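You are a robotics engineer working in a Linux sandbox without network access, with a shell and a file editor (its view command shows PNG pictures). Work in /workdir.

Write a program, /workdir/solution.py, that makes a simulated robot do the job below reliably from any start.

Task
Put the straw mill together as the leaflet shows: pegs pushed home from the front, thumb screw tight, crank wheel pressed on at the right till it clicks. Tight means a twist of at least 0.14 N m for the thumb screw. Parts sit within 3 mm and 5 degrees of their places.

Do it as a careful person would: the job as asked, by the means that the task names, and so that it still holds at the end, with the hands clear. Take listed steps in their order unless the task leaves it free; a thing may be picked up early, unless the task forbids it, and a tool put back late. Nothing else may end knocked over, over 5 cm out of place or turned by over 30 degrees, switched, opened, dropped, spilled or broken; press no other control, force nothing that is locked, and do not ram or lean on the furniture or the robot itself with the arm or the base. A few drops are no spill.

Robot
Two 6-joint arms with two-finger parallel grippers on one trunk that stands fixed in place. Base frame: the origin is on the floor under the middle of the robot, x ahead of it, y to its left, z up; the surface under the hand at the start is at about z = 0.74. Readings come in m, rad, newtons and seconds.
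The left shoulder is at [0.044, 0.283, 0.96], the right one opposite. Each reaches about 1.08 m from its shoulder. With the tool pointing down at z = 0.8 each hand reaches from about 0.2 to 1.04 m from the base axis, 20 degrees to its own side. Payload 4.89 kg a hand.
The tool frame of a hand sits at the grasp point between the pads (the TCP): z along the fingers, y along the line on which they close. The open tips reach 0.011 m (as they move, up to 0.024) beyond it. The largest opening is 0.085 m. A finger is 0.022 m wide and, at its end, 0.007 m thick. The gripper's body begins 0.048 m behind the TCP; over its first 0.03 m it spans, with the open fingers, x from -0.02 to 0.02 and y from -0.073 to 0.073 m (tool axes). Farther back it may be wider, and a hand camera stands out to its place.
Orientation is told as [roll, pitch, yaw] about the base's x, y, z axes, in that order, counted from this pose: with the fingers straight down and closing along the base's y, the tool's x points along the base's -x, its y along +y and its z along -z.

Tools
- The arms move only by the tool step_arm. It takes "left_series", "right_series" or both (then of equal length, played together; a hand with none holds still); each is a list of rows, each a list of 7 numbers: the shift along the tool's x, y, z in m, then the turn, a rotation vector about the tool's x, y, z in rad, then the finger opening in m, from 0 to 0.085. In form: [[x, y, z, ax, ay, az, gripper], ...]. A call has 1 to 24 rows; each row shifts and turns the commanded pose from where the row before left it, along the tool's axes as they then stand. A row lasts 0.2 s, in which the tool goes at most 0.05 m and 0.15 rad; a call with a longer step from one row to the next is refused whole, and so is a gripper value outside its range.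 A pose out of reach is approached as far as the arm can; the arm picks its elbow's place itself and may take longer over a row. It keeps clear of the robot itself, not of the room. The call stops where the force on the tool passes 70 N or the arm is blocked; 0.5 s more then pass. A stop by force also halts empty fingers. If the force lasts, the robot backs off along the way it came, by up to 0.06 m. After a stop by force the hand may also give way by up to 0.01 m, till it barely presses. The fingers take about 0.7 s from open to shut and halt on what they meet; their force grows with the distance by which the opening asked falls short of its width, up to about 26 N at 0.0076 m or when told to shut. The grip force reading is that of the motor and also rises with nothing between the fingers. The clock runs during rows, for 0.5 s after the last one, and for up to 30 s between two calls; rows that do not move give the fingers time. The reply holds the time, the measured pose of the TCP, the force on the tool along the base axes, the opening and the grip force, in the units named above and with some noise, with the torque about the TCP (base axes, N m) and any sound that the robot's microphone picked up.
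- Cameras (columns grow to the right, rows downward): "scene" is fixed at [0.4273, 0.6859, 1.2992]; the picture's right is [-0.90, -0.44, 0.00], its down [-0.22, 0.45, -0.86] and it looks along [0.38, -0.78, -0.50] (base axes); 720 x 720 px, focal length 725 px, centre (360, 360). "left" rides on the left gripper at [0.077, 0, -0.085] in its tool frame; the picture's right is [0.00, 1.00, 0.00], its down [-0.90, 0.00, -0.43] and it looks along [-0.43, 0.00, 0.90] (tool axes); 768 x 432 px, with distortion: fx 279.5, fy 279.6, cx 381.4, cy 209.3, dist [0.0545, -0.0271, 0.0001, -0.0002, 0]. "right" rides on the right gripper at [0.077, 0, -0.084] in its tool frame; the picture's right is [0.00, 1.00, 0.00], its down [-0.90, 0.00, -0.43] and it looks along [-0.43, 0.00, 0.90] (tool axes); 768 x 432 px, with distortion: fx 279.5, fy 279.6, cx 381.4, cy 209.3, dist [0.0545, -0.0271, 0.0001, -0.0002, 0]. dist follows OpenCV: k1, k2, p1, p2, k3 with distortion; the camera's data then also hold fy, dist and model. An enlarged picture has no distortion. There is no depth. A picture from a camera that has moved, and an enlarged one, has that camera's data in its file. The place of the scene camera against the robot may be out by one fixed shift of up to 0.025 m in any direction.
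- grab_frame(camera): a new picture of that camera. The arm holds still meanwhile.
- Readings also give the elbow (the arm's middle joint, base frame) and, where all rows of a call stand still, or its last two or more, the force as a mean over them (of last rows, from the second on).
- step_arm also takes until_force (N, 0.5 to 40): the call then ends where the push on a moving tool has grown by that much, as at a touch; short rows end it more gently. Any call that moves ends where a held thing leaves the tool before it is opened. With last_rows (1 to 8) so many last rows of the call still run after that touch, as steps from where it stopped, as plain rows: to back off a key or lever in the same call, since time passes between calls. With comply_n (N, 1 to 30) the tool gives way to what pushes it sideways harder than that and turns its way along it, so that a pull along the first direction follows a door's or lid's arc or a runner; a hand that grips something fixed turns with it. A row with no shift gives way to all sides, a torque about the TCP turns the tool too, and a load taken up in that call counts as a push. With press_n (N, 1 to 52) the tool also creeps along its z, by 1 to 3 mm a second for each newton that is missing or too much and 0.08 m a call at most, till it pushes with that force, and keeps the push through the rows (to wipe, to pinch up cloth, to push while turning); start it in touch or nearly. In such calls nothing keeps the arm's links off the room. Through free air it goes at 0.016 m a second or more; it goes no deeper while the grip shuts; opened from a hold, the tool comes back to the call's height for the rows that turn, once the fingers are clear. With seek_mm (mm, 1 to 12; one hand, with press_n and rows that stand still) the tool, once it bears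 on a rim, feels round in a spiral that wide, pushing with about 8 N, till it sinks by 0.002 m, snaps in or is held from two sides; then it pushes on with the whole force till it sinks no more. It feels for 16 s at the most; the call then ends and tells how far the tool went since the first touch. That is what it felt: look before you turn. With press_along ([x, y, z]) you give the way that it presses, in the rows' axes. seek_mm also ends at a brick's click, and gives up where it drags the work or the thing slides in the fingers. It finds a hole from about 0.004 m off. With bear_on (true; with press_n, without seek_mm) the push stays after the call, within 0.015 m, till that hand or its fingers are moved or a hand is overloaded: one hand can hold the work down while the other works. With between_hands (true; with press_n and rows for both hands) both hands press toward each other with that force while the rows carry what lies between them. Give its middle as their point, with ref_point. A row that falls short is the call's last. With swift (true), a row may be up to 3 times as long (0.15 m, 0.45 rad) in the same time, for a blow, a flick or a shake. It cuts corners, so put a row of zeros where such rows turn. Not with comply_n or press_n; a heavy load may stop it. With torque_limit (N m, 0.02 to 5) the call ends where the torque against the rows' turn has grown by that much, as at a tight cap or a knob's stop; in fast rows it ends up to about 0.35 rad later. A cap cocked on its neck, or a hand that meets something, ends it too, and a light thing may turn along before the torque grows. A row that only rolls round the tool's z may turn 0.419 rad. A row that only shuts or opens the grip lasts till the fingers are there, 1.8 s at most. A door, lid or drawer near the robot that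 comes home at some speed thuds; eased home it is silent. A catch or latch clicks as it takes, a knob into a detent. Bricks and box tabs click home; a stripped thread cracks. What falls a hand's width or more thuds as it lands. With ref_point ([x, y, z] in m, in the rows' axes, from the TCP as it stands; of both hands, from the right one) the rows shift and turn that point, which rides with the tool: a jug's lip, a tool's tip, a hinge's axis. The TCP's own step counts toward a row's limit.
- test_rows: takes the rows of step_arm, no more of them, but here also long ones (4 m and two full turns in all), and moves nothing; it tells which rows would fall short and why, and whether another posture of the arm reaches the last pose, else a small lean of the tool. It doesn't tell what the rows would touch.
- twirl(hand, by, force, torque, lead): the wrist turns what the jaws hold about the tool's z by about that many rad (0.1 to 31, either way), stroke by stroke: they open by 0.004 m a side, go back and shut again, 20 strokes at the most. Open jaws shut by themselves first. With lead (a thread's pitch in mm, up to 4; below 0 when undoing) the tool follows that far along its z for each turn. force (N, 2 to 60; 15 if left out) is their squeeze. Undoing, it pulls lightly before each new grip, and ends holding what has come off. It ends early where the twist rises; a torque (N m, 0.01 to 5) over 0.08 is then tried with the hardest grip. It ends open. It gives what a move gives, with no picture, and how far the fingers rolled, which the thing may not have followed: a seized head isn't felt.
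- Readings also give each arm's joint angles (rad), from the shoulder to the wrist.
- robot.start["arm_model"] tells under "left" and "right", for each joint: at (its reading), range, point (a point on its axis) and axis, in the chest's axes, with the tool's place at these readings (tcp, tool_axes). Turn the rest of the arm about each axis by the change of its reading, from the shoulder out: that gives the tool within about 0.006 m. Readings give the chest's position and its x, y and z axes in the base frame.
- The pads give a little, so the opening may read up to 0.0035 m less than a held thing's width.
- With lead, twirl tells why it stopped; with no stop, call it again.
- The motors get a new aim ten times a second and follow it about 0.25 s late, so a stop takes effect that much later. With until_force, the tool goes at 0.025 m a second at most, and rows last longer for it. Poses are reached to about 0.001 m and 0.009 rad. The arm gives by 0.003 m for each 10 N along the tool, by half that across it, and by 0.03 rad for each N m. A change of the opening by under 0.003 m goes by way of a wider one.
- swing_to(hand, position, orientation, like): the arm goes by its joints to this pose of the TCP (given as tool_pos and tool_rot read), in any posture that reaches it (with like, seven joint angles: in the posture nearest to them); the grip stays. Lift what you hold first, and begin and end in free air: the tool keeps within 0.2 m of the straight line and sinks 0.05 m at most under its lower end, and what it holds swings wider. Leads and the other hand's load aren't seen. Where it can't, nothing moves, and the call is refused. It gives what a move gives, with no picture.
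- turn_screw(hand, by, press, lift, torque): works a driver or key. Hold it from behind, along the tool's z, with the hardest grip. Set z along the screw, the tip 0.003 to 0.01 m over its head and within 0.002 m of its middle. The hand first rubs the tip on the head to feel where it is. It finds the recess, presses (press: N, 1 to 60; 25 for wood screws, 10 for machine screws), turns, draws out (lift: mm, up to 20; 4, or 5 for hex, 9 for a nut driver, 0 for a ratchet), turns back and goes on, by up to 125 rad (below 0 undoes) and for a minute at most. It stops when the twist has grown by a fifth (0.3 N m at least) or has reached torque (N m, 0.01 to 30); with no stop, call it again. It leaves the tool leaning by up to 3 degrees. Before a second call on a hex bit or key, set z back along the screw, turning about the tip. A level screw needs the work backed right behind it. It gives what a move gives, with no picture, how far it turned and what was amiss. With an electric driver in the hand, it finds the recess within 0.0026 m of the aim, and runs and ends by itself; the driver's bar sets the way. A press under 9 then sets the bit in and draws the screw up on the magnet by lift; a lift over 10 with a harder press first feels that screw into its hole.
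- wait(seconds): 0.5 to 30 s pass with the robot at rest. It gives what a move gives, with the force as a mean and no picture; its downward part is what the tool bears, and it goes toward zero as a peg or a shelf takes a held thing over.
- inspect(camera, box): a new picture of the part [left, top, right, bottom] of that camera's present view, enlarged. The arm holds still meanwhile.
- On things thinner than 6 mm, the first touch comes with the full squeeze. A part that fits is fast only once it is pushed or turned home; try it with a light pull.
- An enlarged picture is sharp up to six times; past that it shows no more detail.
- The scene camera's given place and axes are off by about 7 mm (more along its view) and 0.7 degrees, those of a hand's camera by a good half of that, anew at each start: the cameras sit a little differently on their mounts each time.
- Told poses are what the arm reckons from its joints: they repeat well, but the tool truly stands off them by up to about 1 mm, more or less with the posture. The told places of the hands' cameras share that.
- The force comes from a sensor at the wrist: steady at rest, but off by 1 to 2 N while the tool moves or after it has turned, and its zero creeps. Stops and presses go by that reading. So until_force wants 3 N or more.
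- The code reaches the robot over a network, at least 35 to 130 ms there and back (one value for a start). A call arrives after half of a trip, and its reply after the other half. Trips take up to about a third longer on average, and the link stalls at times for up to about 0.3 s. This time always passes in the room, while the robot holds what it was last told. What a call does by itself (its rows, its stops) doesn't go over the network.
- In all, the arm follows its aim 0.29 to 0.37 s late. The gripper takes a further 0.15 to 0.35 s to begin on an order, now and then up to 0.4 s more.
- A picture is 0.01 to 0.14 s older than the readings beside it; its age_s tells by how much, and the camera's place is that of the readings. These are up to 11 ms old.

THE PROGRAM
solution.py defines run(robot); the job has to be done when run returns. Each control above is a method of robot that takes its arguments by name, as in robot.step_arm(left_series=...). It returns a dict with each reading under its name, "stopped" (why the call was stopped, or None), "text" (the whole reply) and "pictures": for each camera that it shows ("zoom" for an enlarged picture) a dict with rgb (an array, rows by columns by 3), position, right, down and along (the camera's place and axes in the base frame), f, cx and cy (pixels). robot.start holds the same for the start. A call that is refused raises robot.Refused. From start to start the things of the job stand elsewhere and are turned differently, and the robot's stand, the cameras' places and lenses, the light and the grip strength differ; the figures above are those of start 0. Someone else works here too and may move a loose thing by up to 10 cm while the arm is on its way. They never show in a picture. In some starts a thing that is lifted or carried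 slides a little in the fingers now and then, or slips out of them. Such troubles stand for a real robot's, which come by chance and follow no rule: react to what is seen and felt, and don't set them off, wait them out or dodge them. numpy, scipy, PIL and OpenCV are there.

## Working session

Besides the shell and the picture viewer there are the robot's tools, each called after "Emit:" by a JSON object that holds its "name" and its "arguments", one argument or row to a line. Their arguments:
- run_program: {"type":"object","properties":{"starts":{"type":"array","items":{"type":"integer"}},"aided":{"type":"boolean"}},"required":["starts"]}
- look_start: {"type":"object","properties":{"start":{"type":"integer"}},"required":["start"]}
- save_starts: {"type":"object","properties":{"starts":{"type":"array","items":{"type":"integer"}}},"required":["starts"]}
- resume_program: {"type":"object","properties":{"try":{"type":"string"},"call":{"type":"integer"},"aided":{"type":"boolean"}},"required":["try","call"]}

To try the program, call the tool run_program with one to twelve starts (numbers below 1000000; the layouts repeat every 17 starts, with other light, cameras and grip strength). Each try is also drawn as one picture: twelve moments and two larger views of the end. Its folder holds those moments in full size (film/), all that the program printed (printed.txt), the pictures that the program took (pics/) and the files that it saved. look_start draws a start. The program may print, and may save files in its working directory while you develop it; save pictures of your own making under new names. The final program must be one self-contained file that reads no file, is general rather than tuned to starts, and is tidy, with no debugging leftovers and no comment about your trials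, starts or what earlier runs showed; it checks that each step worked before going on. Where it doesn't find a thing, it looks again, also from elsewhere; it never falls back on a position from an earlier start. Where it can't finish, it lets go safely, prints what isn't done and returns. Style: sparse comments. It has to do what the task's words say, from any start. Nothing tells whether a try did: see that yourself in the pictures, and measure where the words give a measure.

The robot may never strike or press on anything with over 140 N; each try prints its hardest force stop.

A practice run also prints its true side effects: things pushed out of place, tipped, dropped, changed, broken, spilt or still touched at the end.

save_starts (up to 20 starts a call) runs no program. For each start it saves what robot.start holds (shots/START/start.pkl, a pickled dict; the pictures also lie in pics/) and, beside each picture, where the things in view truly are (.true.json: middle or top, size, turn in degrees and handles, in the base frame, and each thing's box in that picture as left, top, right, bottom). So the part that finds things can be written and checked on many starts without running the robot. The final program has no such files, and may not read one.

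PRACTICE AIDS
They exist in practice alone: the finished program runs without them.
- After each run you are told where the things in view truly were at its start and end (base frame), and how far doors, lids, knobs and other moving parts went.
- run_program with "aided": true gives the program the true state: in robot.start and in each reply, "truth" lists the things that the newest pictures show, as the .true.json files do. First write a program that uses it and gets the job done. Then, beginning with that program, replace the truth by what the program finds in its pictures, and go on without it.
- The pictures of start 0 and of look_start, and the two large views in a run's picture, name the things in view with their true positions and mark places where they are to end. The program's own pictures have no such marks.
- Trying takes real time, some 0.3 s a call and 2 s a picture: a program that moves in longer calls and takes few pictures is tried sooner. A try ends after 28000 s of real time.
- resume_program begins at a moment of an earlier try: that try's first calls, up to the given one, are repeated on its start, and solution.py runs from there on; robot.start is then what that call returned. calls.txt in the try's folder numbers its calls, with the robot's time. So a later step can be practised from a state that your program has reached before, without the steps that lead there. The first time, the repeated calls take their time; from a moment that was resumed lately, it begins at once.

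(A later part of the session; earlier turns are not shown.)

```bash
cd /workdir && cat src/c_fit.py src/d_find.py
```

```text
# ---------------------------------------------------------------- fitting models to pictures

class Slack:
    """A small unknown shift and turn, with the spread that each component is expected to have."""

    def __init__(self, shift, angle):
        self.sigma = np.r_[np.broadcast_to(shift, 3), np.broadcast_to(angle, 3)] + 1e-7
        self.x = np.zeros(6)

    @property
    def T(self):
        return pose(self.x[:3], rot(self.x[3:]))


class Body:
    """A shape at a pose, which a fit may change about a pivot."""

    def __init__(self, kind, T, shape=None):
        self.kind, self.shape = kind, shape or SHAPES[kind]
        self.loosen(T, 0, 0)

    def loosen(self, T, shift, angle, pivot=None):
        self.pivot = pose(apply(T, self.shape.middle)) if pivot is None else pivot
        self.rest, self.slack = inv(self.pivot) @ T, Slack(shift, angle)
        return self

    @property
    def T(self):
        return self.pivot @ self.slack.T @ self.rest

    @property
    def middle(self):
        return apply(self.T, self.shape.middle)


class View:
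    """An undistorted picture with its camera, and the parts of the robot that screen it."""

    def __init__(self, picture, mount, screens=()):
        self.rgb = cv2.GaussianBlur(picture['rgb'].astype(np.float32), (0, 0), 0.8)
        self.f, self.centre = picture['f'], np.array([picture['cx'], picture['cy']]) - 0.5
        self.size = np.array(self.rgb.shape[1::-1])
        self.told = camera_pose(picture)
        self.mount, self.slack = mount, Slack(0.4 * MM, 0.0012)
        self.screens = list(screens)

    @property
    def T(self):
        return self.told @ self.mount.T @ self.slack.T

    def project(self, P):
        C = apply(inv(self.T), P)
        return self.f * C[..., :2] / np.maximum(C[..., 2:], 1e-3) + self.centre

    def holds(self, uv, margin=2):
        return ((uv > margin) & (uv < self.size - 1 - margin)).all(-1)

    def hidden(self, P, bodies, grow=0.5 * MM):
        eye, mask = self.T[:3, 3], np.zeros(len(P), bool)
        rays = unit(P - eye)
        for b in list(bodies) + self.screens:
            T = b.T
            near = norm(np.cross(rays, apply(T, b.shape.middle) - eye)) < b.shape.radius + grow
            if near.any():
                mask[near] |= b.shape.cast(apply(inv(T), eye), (P[near] - eye) @ T[:3, :3], grow).min(0) < 1
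        return mask


def camera_pose(picture):
    U, _, V = np.linalg.svd(np.array([picture['right'], picture['down'], picture['along']]).T)
    return pose(picture['position'], U @ V)


def sample(image, uv):
    uv = uv.astype(np.float32)
    return cv2.remap(image, uv[..., 0], uv[..., 1], cv2.INTER_LINEAR, borderMode=cv2.BORDER_REPLICATE)


class Trace:
    """The visible edges of a body in a view, and the picture's edges within a reach (in metres) of them."""
    PEAKS = 4

    def __init__(self, view, body, others, reach):
        self.view, self.body = view, body
        T = body.T
        P, D, weight = body.shape.outline(apply(inv(T), view.T[:3, 3]))
        W = apply(T, P)
        uv = view.project(W)
        along = (view.project(W + D @ T[:3, :3].T * 1e-4) - uv) / 1e-4
        scale = view.f / np.maximum(apply(inv(view.T), W)[:, 2], 1e-3)
        keep = view.holds(uv, 5) & (norm(along) > 0.25 * scale)
        keep[keep] = ~view.hidden(W[keep], [o for o in others if o is not body])
        self.P, self.uv, self.weight, self.scale = P[keep], uv[keep], weight[keep], scale[keep]
        if not keep.any():
            return
        along = unit(along[keep])
        self.normal = along[:, ::-1] * [1, -1]
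        n = int(np.clip(reach * np.median(self.scale), 4, 60)) + 2
        steps = np.arange(-n, n + 1.0)
        line = self.uv[:, None] + steps[None, :, None] * self.normal[:, None]
        colour = sum(sample(view.rgb, line + k * along[:, None]) for k in (-1.5, 0, 1.5)) / 3
        slope = (colour[:, 2:] - colour[:, :-2]) / 2
        level = cv2.blur(colour, (7, 1), borderType=cv2.BORDER_REPLICATE)[:, 1:-1] + 8
        bright = (slope * unit(level)).sum(-1)
        g = np.sqrt(bright ** 2 + 6 * np.maximum((slope ** 2).sum(-1) - bright ** 2, 0))
        a, b, c = g[:, :-2], g[:, 1:-1], g[:, 2:]
        strength = np.where((b > a) & (b >= c), b / (norm(level[:, 1:-1]) + 30), 0)
        place = steps[2:-2] + 0.5 * (a - c) / np.minimum(a - 2 * b + c, -1e-6)
        best = np.argsort(-strength, axis=1)[:, :self.PEAKS]
        self.found = np.take_along_axis(place, best, 1)
        self.strength = np.clip((np.take_along_axis(strength, best, 1) - 0.018) / 0.07, 0, 1.5)

    def best_shift(self, reach):
        """The shift, of up to so many pixels, that lays the outline on the strongest edges."""
        rgb, uv, normal = self.view.rgb, self.uv[::3], self.normal[::3]
        slopes = [g / (norm(rgb)[..., None] + 40) for g in np.gradient(rgb, axis=(1, 0))]
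        shifts = np.array(list(itertools.product(range(-reach, reach + 1), repeat=2)))
        across = sum(sample(g, uv + shifts[:, None]) * n[:, None] for g, n in zip(slopes, normal.T))
        return shifts[np.minimum(norm(across), 0.12).mean(1).argmax()]

    def match(self, blur):
        """Each sample's offset in pixels to its likeliest edge, the belief in it, and the sample's place."""
        W = apply(self.body.T, self.P)
        gap = self.found - ((self.view.project(W) - self.uv) * self.normal).sum(1)[:, None]
        width = np.maximum(blur * self.scale, 1.0)[:, None]
        belief = self.strength * np.exp(-0.5 * (gap / width) ** 2)
        best = belief.argmax(1)[:, None]
        return np.take_along_axis(gap, best, 1)[:, 0], np.minimum(belief.max(1), 1), W

    def equations(self, blur):
        gap, belief, W = self.match(blur)
        camera = self.view.T
        C = apply(inv(camera), W)
        g = np.c_[self.normal, -(self.normal * C[:, :2]).sum(1) / C[:, 2]] * (self.view.f / C[:, 2:])
        by_camera = -np.c_[g, np.cross(C, g)]
        pivot = self.body.pivot
        g = g @ camera[:3, :3].T @ pivot[:3, :3]
        by_body = np.c_[g, np.cross(apply(inv(pivot), W) - self.body.slack.x[:3], g)]
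        noise = np.hypot(1.0, max(blur, 0.4 * MM) * self.scale)
        terms = [(self.view.mount, by_camera), (self.view.slack, by_camera), (self.body.slack, by_body)]
        return terms, gap, belief * self.weight / noise ** 2


def trace_all(views, bodies, others, reach):
    everything = list(bodies) + [o for o in others if o not in bodies]
    traces = [Trace(v, b, everything, reach) for v in views for b in bodies]
    return [t for t in traces if len(t.P)]


def fit(views, bodies, slacks, others=(), blurs=(2.0, 1.0, 0.5, 0.25)):
    """Adjusts the given slacks until the bodies' edges lie on those of the pictures; blurs are in mm."""
    index = {id(s): 6 * i for i, s in enumerate(slacks)}
    prior = np.concatenate([s.sigma for s in slacks]) ** -2.0
    for blur in np.array(blurs) * MM:
        traces = trace_all(views, bodies, others, 3 * blur)
        for _ in range(6):
            H, b = np.diag(prior), -prior * np.concatenate([s.x for s in slacks])
            for t in traces:
                terms, gap, weight = t.equations(blur)
                terms = [(index[id(s)], J) for s, J in terms if id(s) in index]
                if terms:
                    k = np.concatenate([np.arange(i, i + 6) for i, _ in terms])
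                    J = np.hstack([J for _, J in terms])
                    H[np.ix_(k, k)] += J.T @ (J * weight[:, None])
                    b[k] += J.T @ (gap * weight)
            for s, step in zip(slacks, np.linalg.solve(H, b).reshape(-1, 6)):
                s.x = s.x + step


def support(views, body, others=(), blur=0.4):
    """The share of the body's visible edges that the pictures bear out, and the number of samples."""
    traces = trace_all(views, [body], others, 3 * blur * MM)
    if not traces:
        return 0.0, 0
    belief = np.concatenate([t.match(blur * MM)[1] for t in traces])
    weight = np.concatenate([t.weight for t in traces])
    return float(np.minimum(2 * belief, 1) @ weight / weight.sum()), len(weight)


# ---------------------------------------------------------------- finding things

COLOURS = ('green', 'red', 'dark', 'wood', 'pale', 'brass', 'white', 'steel')


def ramp(v, a, b):
    return np.clip((v - a) / (b - a), 0, 1)


def band(v, a, b, c, d):
    return np.minimum(ramp(v, a, b), ramp(v, d, c))


def colour_maps(rgb):
    """How well each pixel goes with each of COLOURS; the green table top sets white balance and brightness."""
    r, g, b = np.moveaxis(rgb, -1, 0)
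    table = (g > 1.08 * r) & (g > 1.03 * b) & (g > 45)
    ref = np.median(rgb[table], 0) if table.mean() > 0.03 else np.array([100, 130, 104])
    tint = np.clip(np.sqrt(1.03 * ref[0] / ref[2]), 0.9, 1.1)
    hsv = cv2.cvtColor((rgb * [1 / tint, 1, tint] / ref[1]).astype(np.float32), cv2.COLOR_RGB2HSV)
    h, s, v = np.moveaxis(hsv, -1, 0)
    h = (h + 60) % 360 - 60
    tinted = ramp(s, 0.08, 0.16) * ramp(v, 0.1, 0.2)
    green = band(h, 75, 95, 165, 185) * ramp(s, 0.06, 0.12) * ramp(v, 0.15, 0.3)
    return np.dstack([
        green,
        band(h, -30, -20, 13, 19) * ramp(s, 0.2, 0.35) * tinted,
        band(h, 0, 10, 34, 50) * ramp(v, 1.4, 1.05) * tinted,
        band(h, 20, 27, 44, 54) * ramp(v, 0.5, 0.95) * ramp(s, 0.9, 0.7) * tinted,
        band(h, 34, 41, 58, 68) * ramp(v, 0.8, 1.15) * ramp(s, 0.75, 0.55) * tinted,
        band(h, 36, 43, 68, 80) * ramp(s, 0.4, 0.65) * tinted,
        ramp(s, 0.22, 0.14) * ramp(v, 0.95, 1.2) * (1 - green),
        (1 - green) * ramp(s, 0.5, 0.25)]).astype(np.float32)


class Chart:
    """What several views say about the colour at each place of level planes above the table."""

    def __init__(self, views, lo, hi, cell, screens=()):
        self.views, self.cell, self.levels = views, cell, {}
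        ticks = [np.arange(a, b, cell) for a, b in zip(lo[:2], hi[:2])]
        self.grid = np.stack(np.meshgrid(*ticks, [TABLE], indexing='ij'), -1)[:, :, 0]
        self.maps = []
        for v in views:
            uv = np.stack(np.meshgrid(*(np.arange(1.5, n, 4) for n in v.size)), -1)
            rays = np.dstack([(uv - v.centre) / v.f, np.ones(uv.shape[:2])])
            clear = ~v.hidden(apply(v.T, 2 * rays.reshape(-1, 3)), screens, 2 * MM).reshape(uv.shape[:2])
            clear = cv2.resize(clear.astype(np.float32), tuple(map(int, v.size)))[..., None]
            self.maps.append(np.dstack([colour_maps(v.rgb) * clear, clear]))

    def level(self, height):
        """The mean of each colour over the views, and whether any view sees the table through the place."""
        key = int(round(height / (5 * MM)))
        if key not in self.levels:
            total, bare = 0, 0
            for v, maps in zip(self.views, self.maps):
                uv = v.project(self.grid + key * 5 * MM * Z)
                seen = sample(maps, uv) * v.holds(uv)[..., None]
                total, bare = total + seen, np.maximum(bare, seen[..., 0])
            self.levels[key] = np.moveaxis(total[..., :-1] / np.maximum(total[..., -1:], 1), -1, 0).copy(), bare
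        return self.levels[key]

    def bare(self, points):
        cells = np.round((points - self.grid[0, 0])[:, :2] / self.cell).astype(int)
        return self.level(5 * MM)[1][tuple(np.clip(cells, 0, np.array(self.grid.shape[:2]) - 1).T)]

    def score(self, shape, T):
        """For each place: how well the shape's top, and a margin round it, go with the colours there."""
        n = int((shape.radius + norm(shape.middle)) / self.cell) + 5
        ticks = np.arange(-n, n + 1) * self.cell
        starts = np.stack(np.meshgrid(ticks, ticks, [1.0], indexing='ij'), -1)[:, :, 0]
        hits = shape.cast(apply(inv(T), starts), np.broadcast_to(-T[2, :3], starts.shape))
        inside = np.isfinite(hits.min(0))
        away, nearest = ndimage.distance_transform_edt(~inside, return_indices=True)
        owner, margin = hits.argmin(0)[tuple(nearest)], (away > 1) & (away < 3.5)
        masks = {}
        for k in np.unique(owner):
            height = 5 * MM * round(np.mean(1 - hits[k][inside & (owner == k)]) / (5 * MM))
            key = height, COLOURS.index(shape.solids[k].colour)
            masks[key] = masks.get(key, False) | (owner == k)
        contrast = inside / inside.sum() - 0.5 * margin / margin.sum()
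        bare = np.maximum(self.level(0)[1], self.level(min(masks)[0])[1])
        total = correlate(bare, 0.5 * margin / margin.sum())
        for (height, colour), mask in masks.items():
            colours = self.level(height)[0]
            total += correlate(colours[colour], contrast * mask) - correlate(colours[0], 0.5 * inside * mask / inside.sum())
        return total / 1.5

    def search(self, kind, poses, count):
        """The best places for a shape in any of the given poses, as pairs of score and pose."""
        scores = np.array([self.score(SHAPES[kind], T) for T in poses])
        best, found = scores.max(0), []
        for _ in range(count):
            i, j = np.unravel_index(best.argmax(), best.shape)
            found.append((float(best[i, j]), pose(self.grid[i, j]) @ poses[scores[:, i, j].argmax()]))
            best[norm(self.grid - self.grid[i, j]) < 0.025] = -1
        return found


def correlate(image, kernel):
    return cv2.filter2D(image, -1, kernel.astype(np.float32), borderType=cv2.BORDER_CONSTANT)
```

```bash
cd /workdir && cat src/e_arm.py src/f_paths.py
```

```text
# ---------------------------------------------------------------- the arms

class Setback(Exception):
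    """A step did not go as it should."""


def tip_reach(width):
    """How far the finger tips stand beyond the TCP at this opening."""
    return np.sqrt(0.0571 ** 2 - (width / 2 - 0.0052) ** 2) - 0.0328


def gripper(width):
    return gripper_shape(int(round(width / MM)))


@functools.lru_cache(None)
def gripper_shape(width):
    w, t, bow = width / 2, tip_reach(width * MM) / MM, 61.5 + 0.135 * width
    boxes = [((-11, 11), (w, w + 7), (t - 38, t)),
             ((-8, 8), (w + 7, w + 13.5), (t - 42, t - 6)),
             ((-13.5, 13.5), (w, w + 20), (t - 58, t - 38)),
             ((-9, 9), (w + 20, w + 31), (t - 58, t - 43)),
             ((-9, 9), (w + 20, (w + 31 + bow) / 2), (t - 75, t - 52)),
             ((-9, 9), (40, bow), (-95, t - 70)),
             ((-17.5, 17.5), (min(w, 14), w + 8), (-60, t - 58)),
             ((-17.5, 17.5), (-35, 35), (-72, -49)),
             ((-19.5, 19.5), (-42.5, 42.5), (-103, -72))]
    solids = [b for xs, ys, zs in boxes for b in mirrored(xs, ys, zs, 'black')]
    solids += [Round(Z, (-195, -103), 38, 'black'), Round(Z, (-103, -70), (38, 20), 'black'),
               Box((-54, -30), (-16.5, 16.5), (-121, -84), 'black'),
               Slanted((80, 0, -99.5), -25.5, (-13, 13), (-13, 13), (-13, 13), 'black'),
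               Slanted((80, 0, -99.5), -25.5, (-52, -13), (-5, 5), (-6, 4.5), 'black')]
    return Shape(solids, pitch=8.0)


def segment_distance(P, a, b):
    k = np.clip((P - a) @ (b - a) / ((b - a) @ (b - a)), 0, 1)
    return norm(P - a - k[:, None] * (b - a))


class Hand:
    """One arm: its kinematics (the left arm mirrors the right), its readings and its moves."""
    LINK = 0.047

    def __init__(self, rig, side):
        self.rig, self.side = rig, side
        self.mirror = np.array([1.0, 1.0 if side == 'right' else -1.0, 1.0])
        model = rig.state['arm_model'][side]
        p, axes = np.array(model['point']), np.array(model['axis'])
        self.shoulder = p[0] + rig.state['chest position']
        self.upper, self.fore = norm(np.cross(p[3] - p[0], axes[1])), norm(np.cross(p[4] - p[3], axes[1]))
        self.offset, self.wrist = abs((p[5] - p[0]) @ axes[1]), abs((p[6] - p[5]) @ axes[5])
        self.length = abs((model['tcp'] - p[5]) @ axes[6])
        self.limits = np.delete(model['range'], 2, 0) + [0.08, -0.08]
        self.limits[2, 0], self.limits[4] = 0.14, (0.45, np.pi - 0.45)
        self.camera = inv(self.T) @ camera_pose(rig.state['pictures'][side])
        self.home = pose(self.shoulder + self.mirror * [0.44, 0.0, 0.12], DOWN)
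        self.aim, self.opening, self.load, self.grip = self.T, OPEN, None, None

    def read(self, name):
        return np.array(self.rig.state[f'{self.side}_{name}'], float)

    @property
    def T(self):
        return pose(self.read('tool_pos'), Rotation.from_euler('xyz', self.read('tool_rot')).as_matrix() @ DOWN)

    @property
    def q(self):
        return np.delete(self.read('joint angles'), 2)

    @property
    def width(self):
        return float(self.read('width'))

    @property
    def force(self):
        return self.read('ft_force')

    def ik(self, T, strict=True):
        """Joint angles for any array of poses; NaN where a pose is out of reach."""
        x, y, z = (T[..., :3, k] * self.mirror * self.mirror[k] for k in range(3))
        W = (T[..., :3, 3] - self.shoulder) * self.mirror - self.length * z
        with np.errstate(invalid='ignore'):
            pan = np.arctan2(W[..., 1], W[..., 0]) - np.arcsin(self.offset / norm(W[..., :2]))
            out = np.stack([np.cos(pan), np.sin(pan), 0 * pan], -1)
            side = np.cross(Z, out)
            link = unit(np.cross(z, side))
            V = W - self.wrist * link
            u, v = (V * out).sum(-1), V[..., 2]
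            elbow = np.arccos((u * u + v * v - self.upper ** 2 - self.fore ** 2) / (2 * self.upper * self.fore))
            lift = np.arctan2(u, v) - np.arctan2(self.fore * np.sin(elbow), self.upper + self.fore * np.cos(elbow))
            pitch = np.arctan2(-link[..., 2], (link * out).sum(-1))
            q = np.stack([pan, lift, elbow, lift + elbow - pitch, np.arccos((z * side).sum(-1)),
                          np.arctan2((y * link).sum(-1), -(x * link).sum(-1))], -1)
            good = ((q > self.limits[:, 0]) & (q < self.limits[:, 1])).all(-1) & (pitch > -1.6) & (pitch < 1.1)
        return np.where(good[..., None], q, np.nan) if strict else q

    def chain(self, q):
        """The tool's pose and the arm's links, as pairs of end points."""
        out = np.array([np.cos(q[0]), np.sin(q[0]), 0])
        side = np.array([-out[1], out[0], 0])
        pitch = q[1] + q[2] - q[3]
        link, down = out * np.cos(pitch) - Z * np.sin(pitch), -out * np.sin(pitch) - Z * np.cos(pitch)
        z, b = side * np.cos(q[4]) + down * np.sin(q[4]), side * np.sin(q[4]) - down * np.cos(q[4])
        x, y = b * np.sin(q[5]) - link * np.cos(q[5]), b * np.cos(q[5]) + link * np.sin(q[5])
        elbow = self.upper * (out * np.sin(q[1]) + Z * np.cos(q[1]))
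        w1 = elbow + self.fore * (out * np.sin(q[1] + q[2]) + Z * np.cos(q[1] + q[2]))
        w2 = w1 + self.offset * side
        w3 = w2 + self.wrist * link
        links = [(elbow, w1), (w1 - 0.02 * side, w2), (w2 - 0.025 * link, w3), (w3 - 0.025 * z, w3 + 0.04 * z)]
        R = np.array([x, y, z]).T * np.outer(self.mirror, self.mirror)
        return pose(self.shoulder + (w3 + self.length * z) * self.mirror, R), self.shoulder + np.array(links) * self.mirror

    def bodies(self):
        """The gripper and the links where they stand now."""
        found = [Body('gripper', self.T, gripper(self.width))]
        for a, b in self.chain(self.q)[1]:
            R = Rotation.align_vectors([b - a], [Z])[0].as_matrix()
            tube = Round(Z, (-40, norm(b - a) / MM + 40), 45, 'black')
            found.append(Body('link', pose(a, R), Shape([tube], pitch=15.0)))
        return found

    def play(self, poses, **options):
        """Runs through the poses, a row for each. Tells whether it got to the end unstopped."""
        while poses:
            rows, aims = [], [self.aim]
            for T in np.array_split(np.array(poses), -(-len(poses) // 24))[0]:
                step = inv(aims[-1]) @ T
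                row = np.round([*step[:3, 3], *rotvec(step), self.opening], 4)
                rows.append(row.tolist())
                aims.append(aims[-1] @ pose(row[:3], rot(row[3:6])))
            stopped = self.rig.call('step_arm', **{f'{self.side}_series': rows}, **options)['stopped'] or ''
            done, self.aim, here = len(rows), aims[-1], self.T
            if stopped:
                passed = [(k, T) for k in range(done) for T in straight(aims[k], aims[k + 1], 0.3 * MM, 0.005)]
                done, self.aim = min(passed, key=lambda p: np.dot(offset(p[1], here), (1, 0.1)))
                self.resync(0.0)
            lost = 'left the tool' in stopped
            if self.load and (lost or self.width < self.opening + 1.5 * MM):
                kind, self.load, self.rig.dropped_at = self.load.kind, None, here[:3, 3]
                raise Setback(f'the {kind} slipped out of the fingers')
            if stopped and not lost:
                return False
            poses = poses[done:]
        return True

    def resync(self, share=1.0):
        """Rows count from the commanded pose, which is never told: draws its estimate toward the measured pose."""
        T, A = self.T, self.aim
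        if not within(T, A, 2.5 * MM, 0.03):
            share = 1.0
        self.aim = pose(A[:3, 3] + share * (T - A)[:3, 3], A[:3, :3] @ rot(share * rotvec(inv(A) @ T)))

    def line(self, T, step=0.015, **options):
        still = [] if 'until_force' in options else [T]
        return self.play(straight(self.aim, T, step) + still, **options)

    def shift(self, by, step=0.01, **options):
        return self.line(pose(by) @ self.aim, step, **options)

    def set_opening(self, width):
        self.opening = float(np.clip(width, 0, OPEN))
        self.play([self.aim] * 3)


def straight(A, B, step, angle=0.1):
    d, w = B[:3, 3] - A[:3, 3], rotvec(inv(A) @ B)
    n = int(max(norm(d) / step, norm(w) / angle)) + 1
    return [pose(A[:3, 3] + d * k / n, A[:3, :3] @ rot(w * k / n)) for k in range(1, n + 1)]


class Rig:
    """The robot with its latest readings, and its cameras with the errors of their mounts."""

    def __init__(self, robot):
        self.robot, self.state = robot, dict(robot.start)
        self.heard, self.dropped_at = '', None
        self.lenses = dict(robot.start['pictures'])
        self.mounts = {name: Slack(0.015, 0.015) if name == 'scene' else Slack(0.006, 0.01) for name in self.lenses}
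        self.hands = [Hand(self, 'right'), Hand(self, 'left')]

    def call(self, name, **arguments):
        try:
            reply = getattr(self.robot, name)(**arguments)
        except self.robot.Refused as refusal:
            raise Setback(f'{name} was refused: {refusal}')
        self.state.update(reply)
        self.heard += str(reply.get('heard', ''))
        return reply

    @property
    def clicked(self):
        return 'click' in self.heard or 'snap' in self.heard

    def other(self, hand):
        return self.hands[hand is self.hands[0]]

    def photo(self, camera, box=None):
        rows, columns = self.lenses[camera]['rgb'].shape[:2]
        wide = [0, 0, columns, rows] if camera == 'scene' else [0.13 * columns, 0, 0.87 * columns, 0.74 * rows]
        picture = self.call('inspect', camera=camera, box=[int(v) for v in box or wide])['pictures']['zoom']
        return View(picture, self.mounts[camera], [b for h in self.hands for b in h.bodies()])

    def eye(self, hand):
        if hand is None:
            return camera_pose(self.lenses['scene']) @ self.mounts['scene'].T
        return hand.T @ hand.camera @ self.mounts[hand.side].T

    def shoot(self, hand, points, border=0.01):
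        """An enlarged picture of the points by a hand's camera or, with no hand, by the scene camera."""
        camera = hand.side if hand else 'scene'
        lens = self.lenses[camera]
        size = np.array(lens['rgb'].shape[1::-1])
        C = apply(inv(self.eye(hand)), points)
        scale = lens['f'] / np.maximum(C[:, 2:], 0.02)
        lo = np.clip(((C[:, :2] - border) * scale).min(0) + [lens['cx'], lens['cy']], 0, size)
        hi = np.clip(((C[:, :2] + border) * scale).max(0) + [lens['cx'], lens['cy']], 0, size)
        half = size * max(((hi - lo) / size).max(), 1 / 6) / 2
        middle = np.clip((lo + hi) / 2, half, size - half)
        return self.photo(camera, [*(middle - half), *(middle + half)])



# ---------------------------------------------------------------- moving clear of things

class Obstacles:
    """Points on all that an arm has to keep clear of."""

    def __init__(self, bodies, points):
        P = np.vstack([points] + [apply(b.T, b.shape.skin) for b in bodies])
        self.points = P[P[:, 2] > TABLE + 2 * MM]
        self.tall = P[P[:, 2] > TABLE + 0.04][::5]

    def nearest(self, shape, T, far=0.04):
        """The distance of the point nearest to the shape, and that point."""
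        P, corners = self.points, apply(T, shape.corners)
        for k, lo, hi in zip(range(3), corners.min(0) - far, corners.max(0) + far):
            P = P[(P[:, k] > lo) & (P[:, k] < hi)]
        gaps = shape.distance(apply(inv(T), P))
        return (gaps.min(), P[gaps.argmin()]) if (gaps < far).any() else (far, None)

    def gap(self, shape, T):
        return min(self.nearest(shape, T)[0], apply(T, shape.corners)[:, 2].min() - TABLE)

    def link_gap(self, hand, q):
        links = hand.chain(q)[1]
        gaps = [segment_distance(self.tall, a, b).min(initial=1.0) for a, b in links]
        return min(*gaps, links[..., 2].min() - TABLE - 0.04) - hand.LINK

    def arm_gap(self, hand, T):
        """The least distance of the arm and its load from anything; negative where the pose is out of reach."""
        q = hand.ik(T)
        if np.isnan(q[0]):
            return -1.0
        solids = [(gripper(hand.width), T)] + ([(hand.load.shape, T @ inv(hand.grip))] if hand.load else [])
        return min(self.link_gap(hand, q), *(self.gap(*solid) for solid in solids))


def raised(hand, T, level):
    """The pose lifted to the level; as far as the arm's reach demands, it leans outward and is drawn in."""
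    if level <= T[2, 3]:
        return T
    out, place = unit((T[:3, 3] - hand.shoulder) * [1, 1, 0]), np.r_[T[:2, 3], level]
    poses = np.array([pose(place - out * 0.01 * max(k - 8, 0), rot(np.cross(out, Z) * 0.025 * min(k, 8)) @ T[:3, :3])
                      for k in range(40)])
    return poses[(hand.ik(poses)[:, 2] > 0.3).argmax()]


def sweep(hand, A, B):
    """Poses from A to B that turn as the joints would and, where that is in reach, keep to the straight line."""
    qa, qb = hand.ik(np.array([A, B]), strict=False)
    if np.isnan(qa + qb).any():
        return straight(A, B, 0.02)
    n = int(max(norm(B[:3, 3] - A[:3, 3]) / 0.02, np.abs(qb - qa).max() / 0.1)) + 1
    shares = np.arange(1, n) / n
    arcs = [hand.chain(qa + (qb - qa) * k)[0] for k in shares]
    line = [pose(A[:3, 3] + (B - A)[:3, 3] * k, T[:3, :3]) for k, T in zip(shares, arcs)]
    smooth = np.abs(np.diff(hand.ik(np.array(line + [B])), axis=0, prepend=[qa])).max() < 0.3
    return (line if smooth else arcs) + [B]


def route(hand, goal, obstacles):
    """The best of the ways at several heights, as rows that slow down near things; None if none is clear."""
    start, best, lowest = hand.aim, None, np.inf
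    least = min(0.008, *(obstacles.arm_gap(hand, T) - 1.5 * MM for T in (start, goal)))
    for rise in (0, 0.03, 0.06, 0.1, 0.14, 0.19, 0.25, 0.32):
        cost = 6 * rise
        if cost > lowest:
            break
        level = min(start[2, 3], goal[2, 3]) + rise
        corners = [start, raised(hand, start, level), raised(hand, goal, level), goal]
        poses = [T for A, B in zip(corners, corners[1:]) if not np.allclose(A, B) for T in sweep(hand, A, B)] or [goal]
        gaps = list(itertools.takewhile(lambda gap: gap > least, (obstacles.arm_gap(hand, T) for T in poses)))
        cost += np.sum(np.clip(1 - np.array(gaps) / 0.025, 0, 3) ** 2)
        if len(gaps) == len(poses) and cost < lowest:
            best, lowest = paced([start] + poses, np.clip(gaps, 0.008, 0.025 if hand.load else 0.04)), cost
    return best


def paced(poses, steps):
    """Rows along the poses with the given step lengths, easing in and out."""
    poses = np.array(poses)
    turns = Rotation.from_matrix(poses[:, :3, :3])
    rows = np.maximum(norm(np.diff(poses[:, :3, 3], axis=0)) / steps, (turns[:-1].inv() * turns[1:]).magnitude() / 0.13)
    clock = np.r_[0, np.cumsum(rows + 1e-6)]
    ticks = np.cumsum(np.convolve(np.ones(int(clock[-1]) + 1), np.ones(3)))
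    ticks = np.minimum(ticks / ticks[-1] * clock[-1], clock[-1])
    places = np.array([np.interp(ticks, clock, poses[:, k, 3]) for k in range(3)]).T
    return [pose(p, R) for p, R in zip(places, Slerp(clock, turns)(ticks).as_matrix())]


def vantages(hand, target, distance, heading=0.0, lean=(0, 0)):
    """Tool poses that show the target beside the fingers; the later ones lean outward, for more reach."""
    out = unit((target - hand.shoulder) * [1, 1, 0])
    upright = rot(Z * (np.arctan2(out[1], out[0]) + np.radians(heading))) @ DOWN
    sight = hand.camera[:3, 3] + distance * unit(np.array([-0.27, 0, 1]))
    for more in range(0, 50, 5):
        R = rot(np.cross(out, Z) * np.radians(lean[0] + more) + out * np.radians(lean[1])) @ upright
        T = pose(target - R @ sight, R)
        if hand.ik(T)[2] > 0.5:
            yield T


def resting_pose(hand, eye, target):
    """A pose to wait in that keeps the arm out of the sight from the eye to the target."""
    def clearance(T):
        points = [apply(T, gripper(OPEN).corners)] + [spread(a, b, 0.02) for a, b in hand.chain(hand.ik(T))[1]]
        return min(segment_distance(np.vstack(points), eye, target).min(), 0.11)

    spots = [(x, y, z) for z in (0.12, 0.04, 0.22) for y in (0, -0.12, 0.1) for x in (0.44, 0.34)]
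    poses = [pose(hand.shoulder + hand.mirror * spot, DOWN) for spot in spots]
    return max((T for T in poses if not np.isnan(hand.ik(T)[0])), key=clearance)
```

```bash
cd /workdir && cat src/g_plan.py
```

```text
# ---------------------------------------------------------------- choosing grips

TIGHT, ROOMY = 1.5 * MM, 7 * MM
HOVER, LIFT = 0.06, 0.04
ALL_ROUND = range(-180, 180, 10)
ROLLER_GRIPS = [(turned(X, range(-30, 31, 6)), 40, 0, range(-21, 22, 7), range(-35, 36, 7), (6, 9))]
# The frames in which the fingers close along y, the width, the height of the spot gripped,
# its shifts along x, the tool's leans about y, and how far the tips go past the spot.
GRIPS = {
    'pale roller': ROLLER_GRIPS,
    'dark roller': ROLLER_GRIPS,
    'saddle': [([np.eye(4)], 11.6, 20.5, range(-20, 21, 5), ALL_ROUND, (0, 3, 6, 10))],
    'bridge': [([np.eye(4)], 32, 9, range(-30, 31, 6), ALL_ROUND, (-3, -1, 1, 3, 5, 6.5))],
    'peg': [(turned(Z, [90]), 18, 0, (-20, -17, -14, -11), range(-90, 91, 10), (-1, 1, 3, 5, 6.5))],
    'screw': [(turned(Z, range(0, 180, 30)), 31, 38, (0,), range(-50, 51, 5), (3, 6))],
    'guide': [(turned(Z, [90]), 54, 11, range(-20, 21, 5), sorted({*range(-24, 25, 2), *range(-180, 180, 6)}),
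               (-5, -3.5, -2, 1, 4, 6.5, 8.5)),
              ([np.eye(4)], 60, 8, (-12, 0, 12), ALL_ROUND, (-2, 1, 5))],
    'wheel': [(turned(Z, range(0, 180, 15)), 56, 10, (-3, 0, 3), range(-180, 180, 10), (-2, 0, 2, 4, 7))],
}


class Grips:
    """The ways to hold a part: the tool's poses in the part's frame, the widths, and how poor each hold is.

    Grips that meet the part askew reach farther, but are only good for bringing it to a better place.
    """

    def __init__(self, kind):
        shape, rows = SHAPES[kind], []
        for frames, width, height, shifts, leans, depths in GRIPS[kind]:
            tip = tip_reach(width * MM)
            leaning = [L @ F @ pose(R=DOWN) for L in turned(Y, leans) for F in EITHER_WAY]
            pad = np.array(list(itertools.product(range(-10, 11, 2), [width / 2 - 1], np.arange(-24.5, 0)))) * MM
            for shift, L, depth in itertools.product(shifts, leaning, depths):
                tips = pose((shift * MM, 0, height * MM)) @ L @ pose(Z * depth * MM)
                cover = np.sum(shape.distance(apply(frames[0] @ tips, pad)) < 0)
                rows += [(F @ tips, tip, width * MM, cover, (shift - np.mean(shifts)) / 25) for F in frames]
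        best = max(row[3] for row in rows)
        rows = [(tips, tip, width, 2.5 * (1 - cover / best) ** 2 + (45 / cover) ** 2 + lever ** 2, 0)
                for tips, tip, width, cover, lever in rows if cover > 30]
        sound = [row for row in rows if row[3] < 1.5]
        some = np.random.default_rng(0).permutation(len(sound))[:800]
        rows += [(tips @ turn(X * np.radians(skew)), tip, width + 0.4 * MM * abs(skew), cost + 1 + abs(skew) / 10, skew)
                 for tips, tip, width, cost, _ in (sound[k] for k in some) for skew in (-20, -10, 10, 20)]
        self.T = np.array([tips @ pose(-tip * Z) for tips, tip, *_ in rows])
        self.width, self.cost, self.skew = np.array([row[2:] for row in rows]).T
        self.inverse, self.middle = np.linalg.inv(self.T), shape.middle
        self.groups = [(w, self.width == w) for w in np.unique(self.width)]

    def cramp(self, point, margin, back=0.0):
        """For each grip, the cost of the hand's nearness to a point in the part's frame."""
        local, gap = self.inverse[:, :3] @ np.r_[point, 1] + back * Z, np.empty(len(self.T))
        for width, k in self.groups:
            gap[k] = gripper(width + margin).distance(local[k])
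        return np.where(gap > TIGHT, 3 * ramp(gap, ROOMY, TIGHT) ** 2, np.inf)


grips_of = functools.lru_cache(None)(Grips)


class Place:
    """A pose of a part, with the moves that a hand holding it there has to be free to make."""

    def __init__(self, T, moves, margin, cost, short=None, screens=()):
        self.T, self.moves, self.margin, self.cost = T, moves, margin, cost
        self.seat, self.short, self.screens = short is not None, short, screens

    def ways(self, tool):
        return np.array([M @ tool @ pose(-back * Z) for M, back in self.moves])

    def strain(self, hands, grips):
        """For each hand and grip, how awkward it is; infinite where out of reach or too near the table."""
        tool, cost = self.T @ grips.T, np.full((len(hands), len(grips.T)), np.inf, np.float32)
        lean = np.arccos(np.clip(-tool[:, 2, 2], -1, 1))
        usable = (lean < np.radians(75)) & (grips.skew == 0) if self.seat else lean < np.radians(61)
        for width, group in grips.groups:
            k, corners = usable & group, gripper(width).corners
            heights = tool[k, 2, :3] @ corners.T + tool[k, 2, 3:] - TABLE
            usable[k] = (heights > np.where(corners[:, 2] > 0, 1.8 * MM, 0.01)).all(1)
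        ways, middle = self.ways(tool[usable]), apply(self.moves[-1][0] @ self.T, grips.middle)
        for hand, row in zip(hands, cost):
            q = hand.ik(ways)
            stretch, roll, fold = q[..., 2].min(0), np.abs(q[..., 5]).max(0), np.abs(q[..., 4] - np.pi / 2).max(0)
            awkward = 3 * ramp(stretch, 0.6, 0.25) ** 2 + ramp(roll, 2.6, 2.9) + 2 * ramp(fold, 0.7, 1.1)
            possible = (stretch > 0.25) & (roll < 2.9) & (np.ptp(q[..., 5], axis=0) < 3)
            sights = ways[-1, :, :3] @ hand.camera[:, 3] - middle
            blind = np.any([b.shape.cast(apply(inv(b.T), middle), sights @ b.T[:3, :3]).min(0) < 1 for b in self.screens], 0)
            row[usable] = np.where(possible, awkward + lean[usable] ** 2 + 1.5 * blind + self.cost, np.inf)
        return cost

    def admits(self, hand, obstacles):
        """Whether there is reach and room for the hand, with its load as it now sits in the fingers."""
        ways, shape = self.ways(self.T @ hand.grip), gripper(hand.width + self.margin)
        joints = hand.ik(ways)
        gaps = (min(obstacles.gap(shape, T), obstacles.link_gap(hand, q)) for T, q in zip(ways, joints))
        return not np.isnan(joints).any() and all(gap > 0 for gap in gaps)


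def on_table(T, cost=0.0, margin=14 * MM):
    moves = [(pose(up * Z), back) for up, back in ((0, 0), (0.02, 0), (LIFT, 0), (0, 0.025), (0, HOVER))]
    return Place(T, moves, margin, cost)


def seats(step, mill, screens, goals=None):
    """The places at which to let go of a part; one that slides down by itself may be let go a little short."""
    R, places = mill[:3, :3], []
    for short in np.array(step.shorts) * MM:
        shifts = np.linspace(-step.way * short, step.entry, int(step.depth / 0.02) + 2)
        moves = [(pose(R @ (d - shifts[0])), 0) for d in (*shifts, step.standoff)]
        if step.kind == 'screw':
            moves[1:1] = [(mill @ pose(-8 * MM * Z) @ A @ inv(mill), 0) for A in turned(Z, (-50, -25, 0, 25, 50))]
        for G in goals or step.goals:
            knob_up = 0.5 * (1 + G[2, 0]) if step.kind == 'wheel' else 0.0
            places.append(Place(mill @ pose(shifts[0]) @ G, moves, 8 * MM, knob_up + 300 * short, short, screens))
    return places


Leg = collections.namedtuple('Leg', 'hand grip width skew source target cost')


class Planner:
    """Finds the hands, grips and stops on the table that bring a part to a seat. Room is checked only as needed."""

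    def __init__(self, hands, part, sources, targets, obstacles):
        self.hands, self.part, self.obstacles, self.grips = hands, part, obstacles, grips_of(part.kind)
        self.places = sources + targets
        self.start = np.float32([0] * len(sources) + [np.inf] * len(targets))
        self.strain = np.array([p.strain(hands, self.grips) for p in self.places])
        self.cramp = np.zeros_like(self.strain[:, :1])
        self.hold = self.grips.cost.astype(np.float32)
        self.checked = set()

    def check(self, index, h, k):
        """Checks one hold. The nearest point found counts against all other grips as well."""
        self.checked.add((index, h, k))
        place, grips = self.places[index], self.grips
        ways, shape = place.ways(place.T @ grips.T[k]), gripper(grips.width[k] + place.margin)
        own = self.part.shape.skin
        own = own[gripper(grips.width[k] + 6 * MM).distance(apply(grips.inverse[k], own)).argmin()]
        self.hold[np.isinf(grips.cramp(own, 6 * MM))] = np.inf
        nearest = [self.obstacles.nearest(shape, T, ROOMY) for T in ways]
        (gap, point), (M, back) = min(zip(nearest, place.moves), key=lambda pair: pair[0][0])
        for other, row, strain in zip(self.places, self.cramp, self.strain):
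            if gap < ROOMY and other.moves is place.moves and strain.min() < np.inf:
                row[:] = np.maximum(row, grips.cramp(apply(inv(M @ other.T), point), place.margin, back))
        hand = self.hands[h]
        if gap > TIGHT and min(self.obstacles.link_gap(hand, q) for q in hand.ik(ways)) < 0.012:
            self.strain[index, h, norm(grips.T[:, :3, 2] - grips.T[k, :3, 2]) < 0.01] = np.inf

    def cheapest(self, legs):
        """The cost of the best way, and its holds (place, hand, grip) in order, as far as is known by now."""
        cost, is_seat = self.strain + self.cramp, np.array([p.seat for p in self.places])
        reached, stages, ends = self.start, [], []
        for _ in range(legs):
            live = np.isfinite(reached)
            carried = (reached[live, None, None] + cost[live]).min(0, initial=np.inf) + self.hold
            stages.append((reached, carried))
            placed = (carried + cost).min((1, 2))
            ends.append(np.where(is_seat, placed, np.inf))
            reached = np.where(is_seat, np.inf, placed)
        last, place = np.unravel_index(np.argmin(ends), (legs, len(cost)))
        total, holds = ends[last][place], []
        for reached, carried in stages[last::-1]:
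            h, k = np.unravel_index((carried + cost[place]).argmin(), carried.shape)
            source = (reached + cost[:, h, k]).argmin()
            holds, place = [(source, h, k), (place, h, k)] + holds, source
        return total, holds

    def first_leg(self, legs):
        for _ in range(1500):
            total, holds = self.cheapest(legs)
            if total == np.inf:
                break
            if self.checked.issuperset(holds):
                (source, h, k), (target, _, _) = holds[:2]
                return Leg(self.hands[h], self.grips.T[k], self.grips.width[k], self.grips.skew[k],
                           self.places[source], self.places[target], total)
            for hold in set(holds) - self.checked:
                self.check(*hold)
        return None
```

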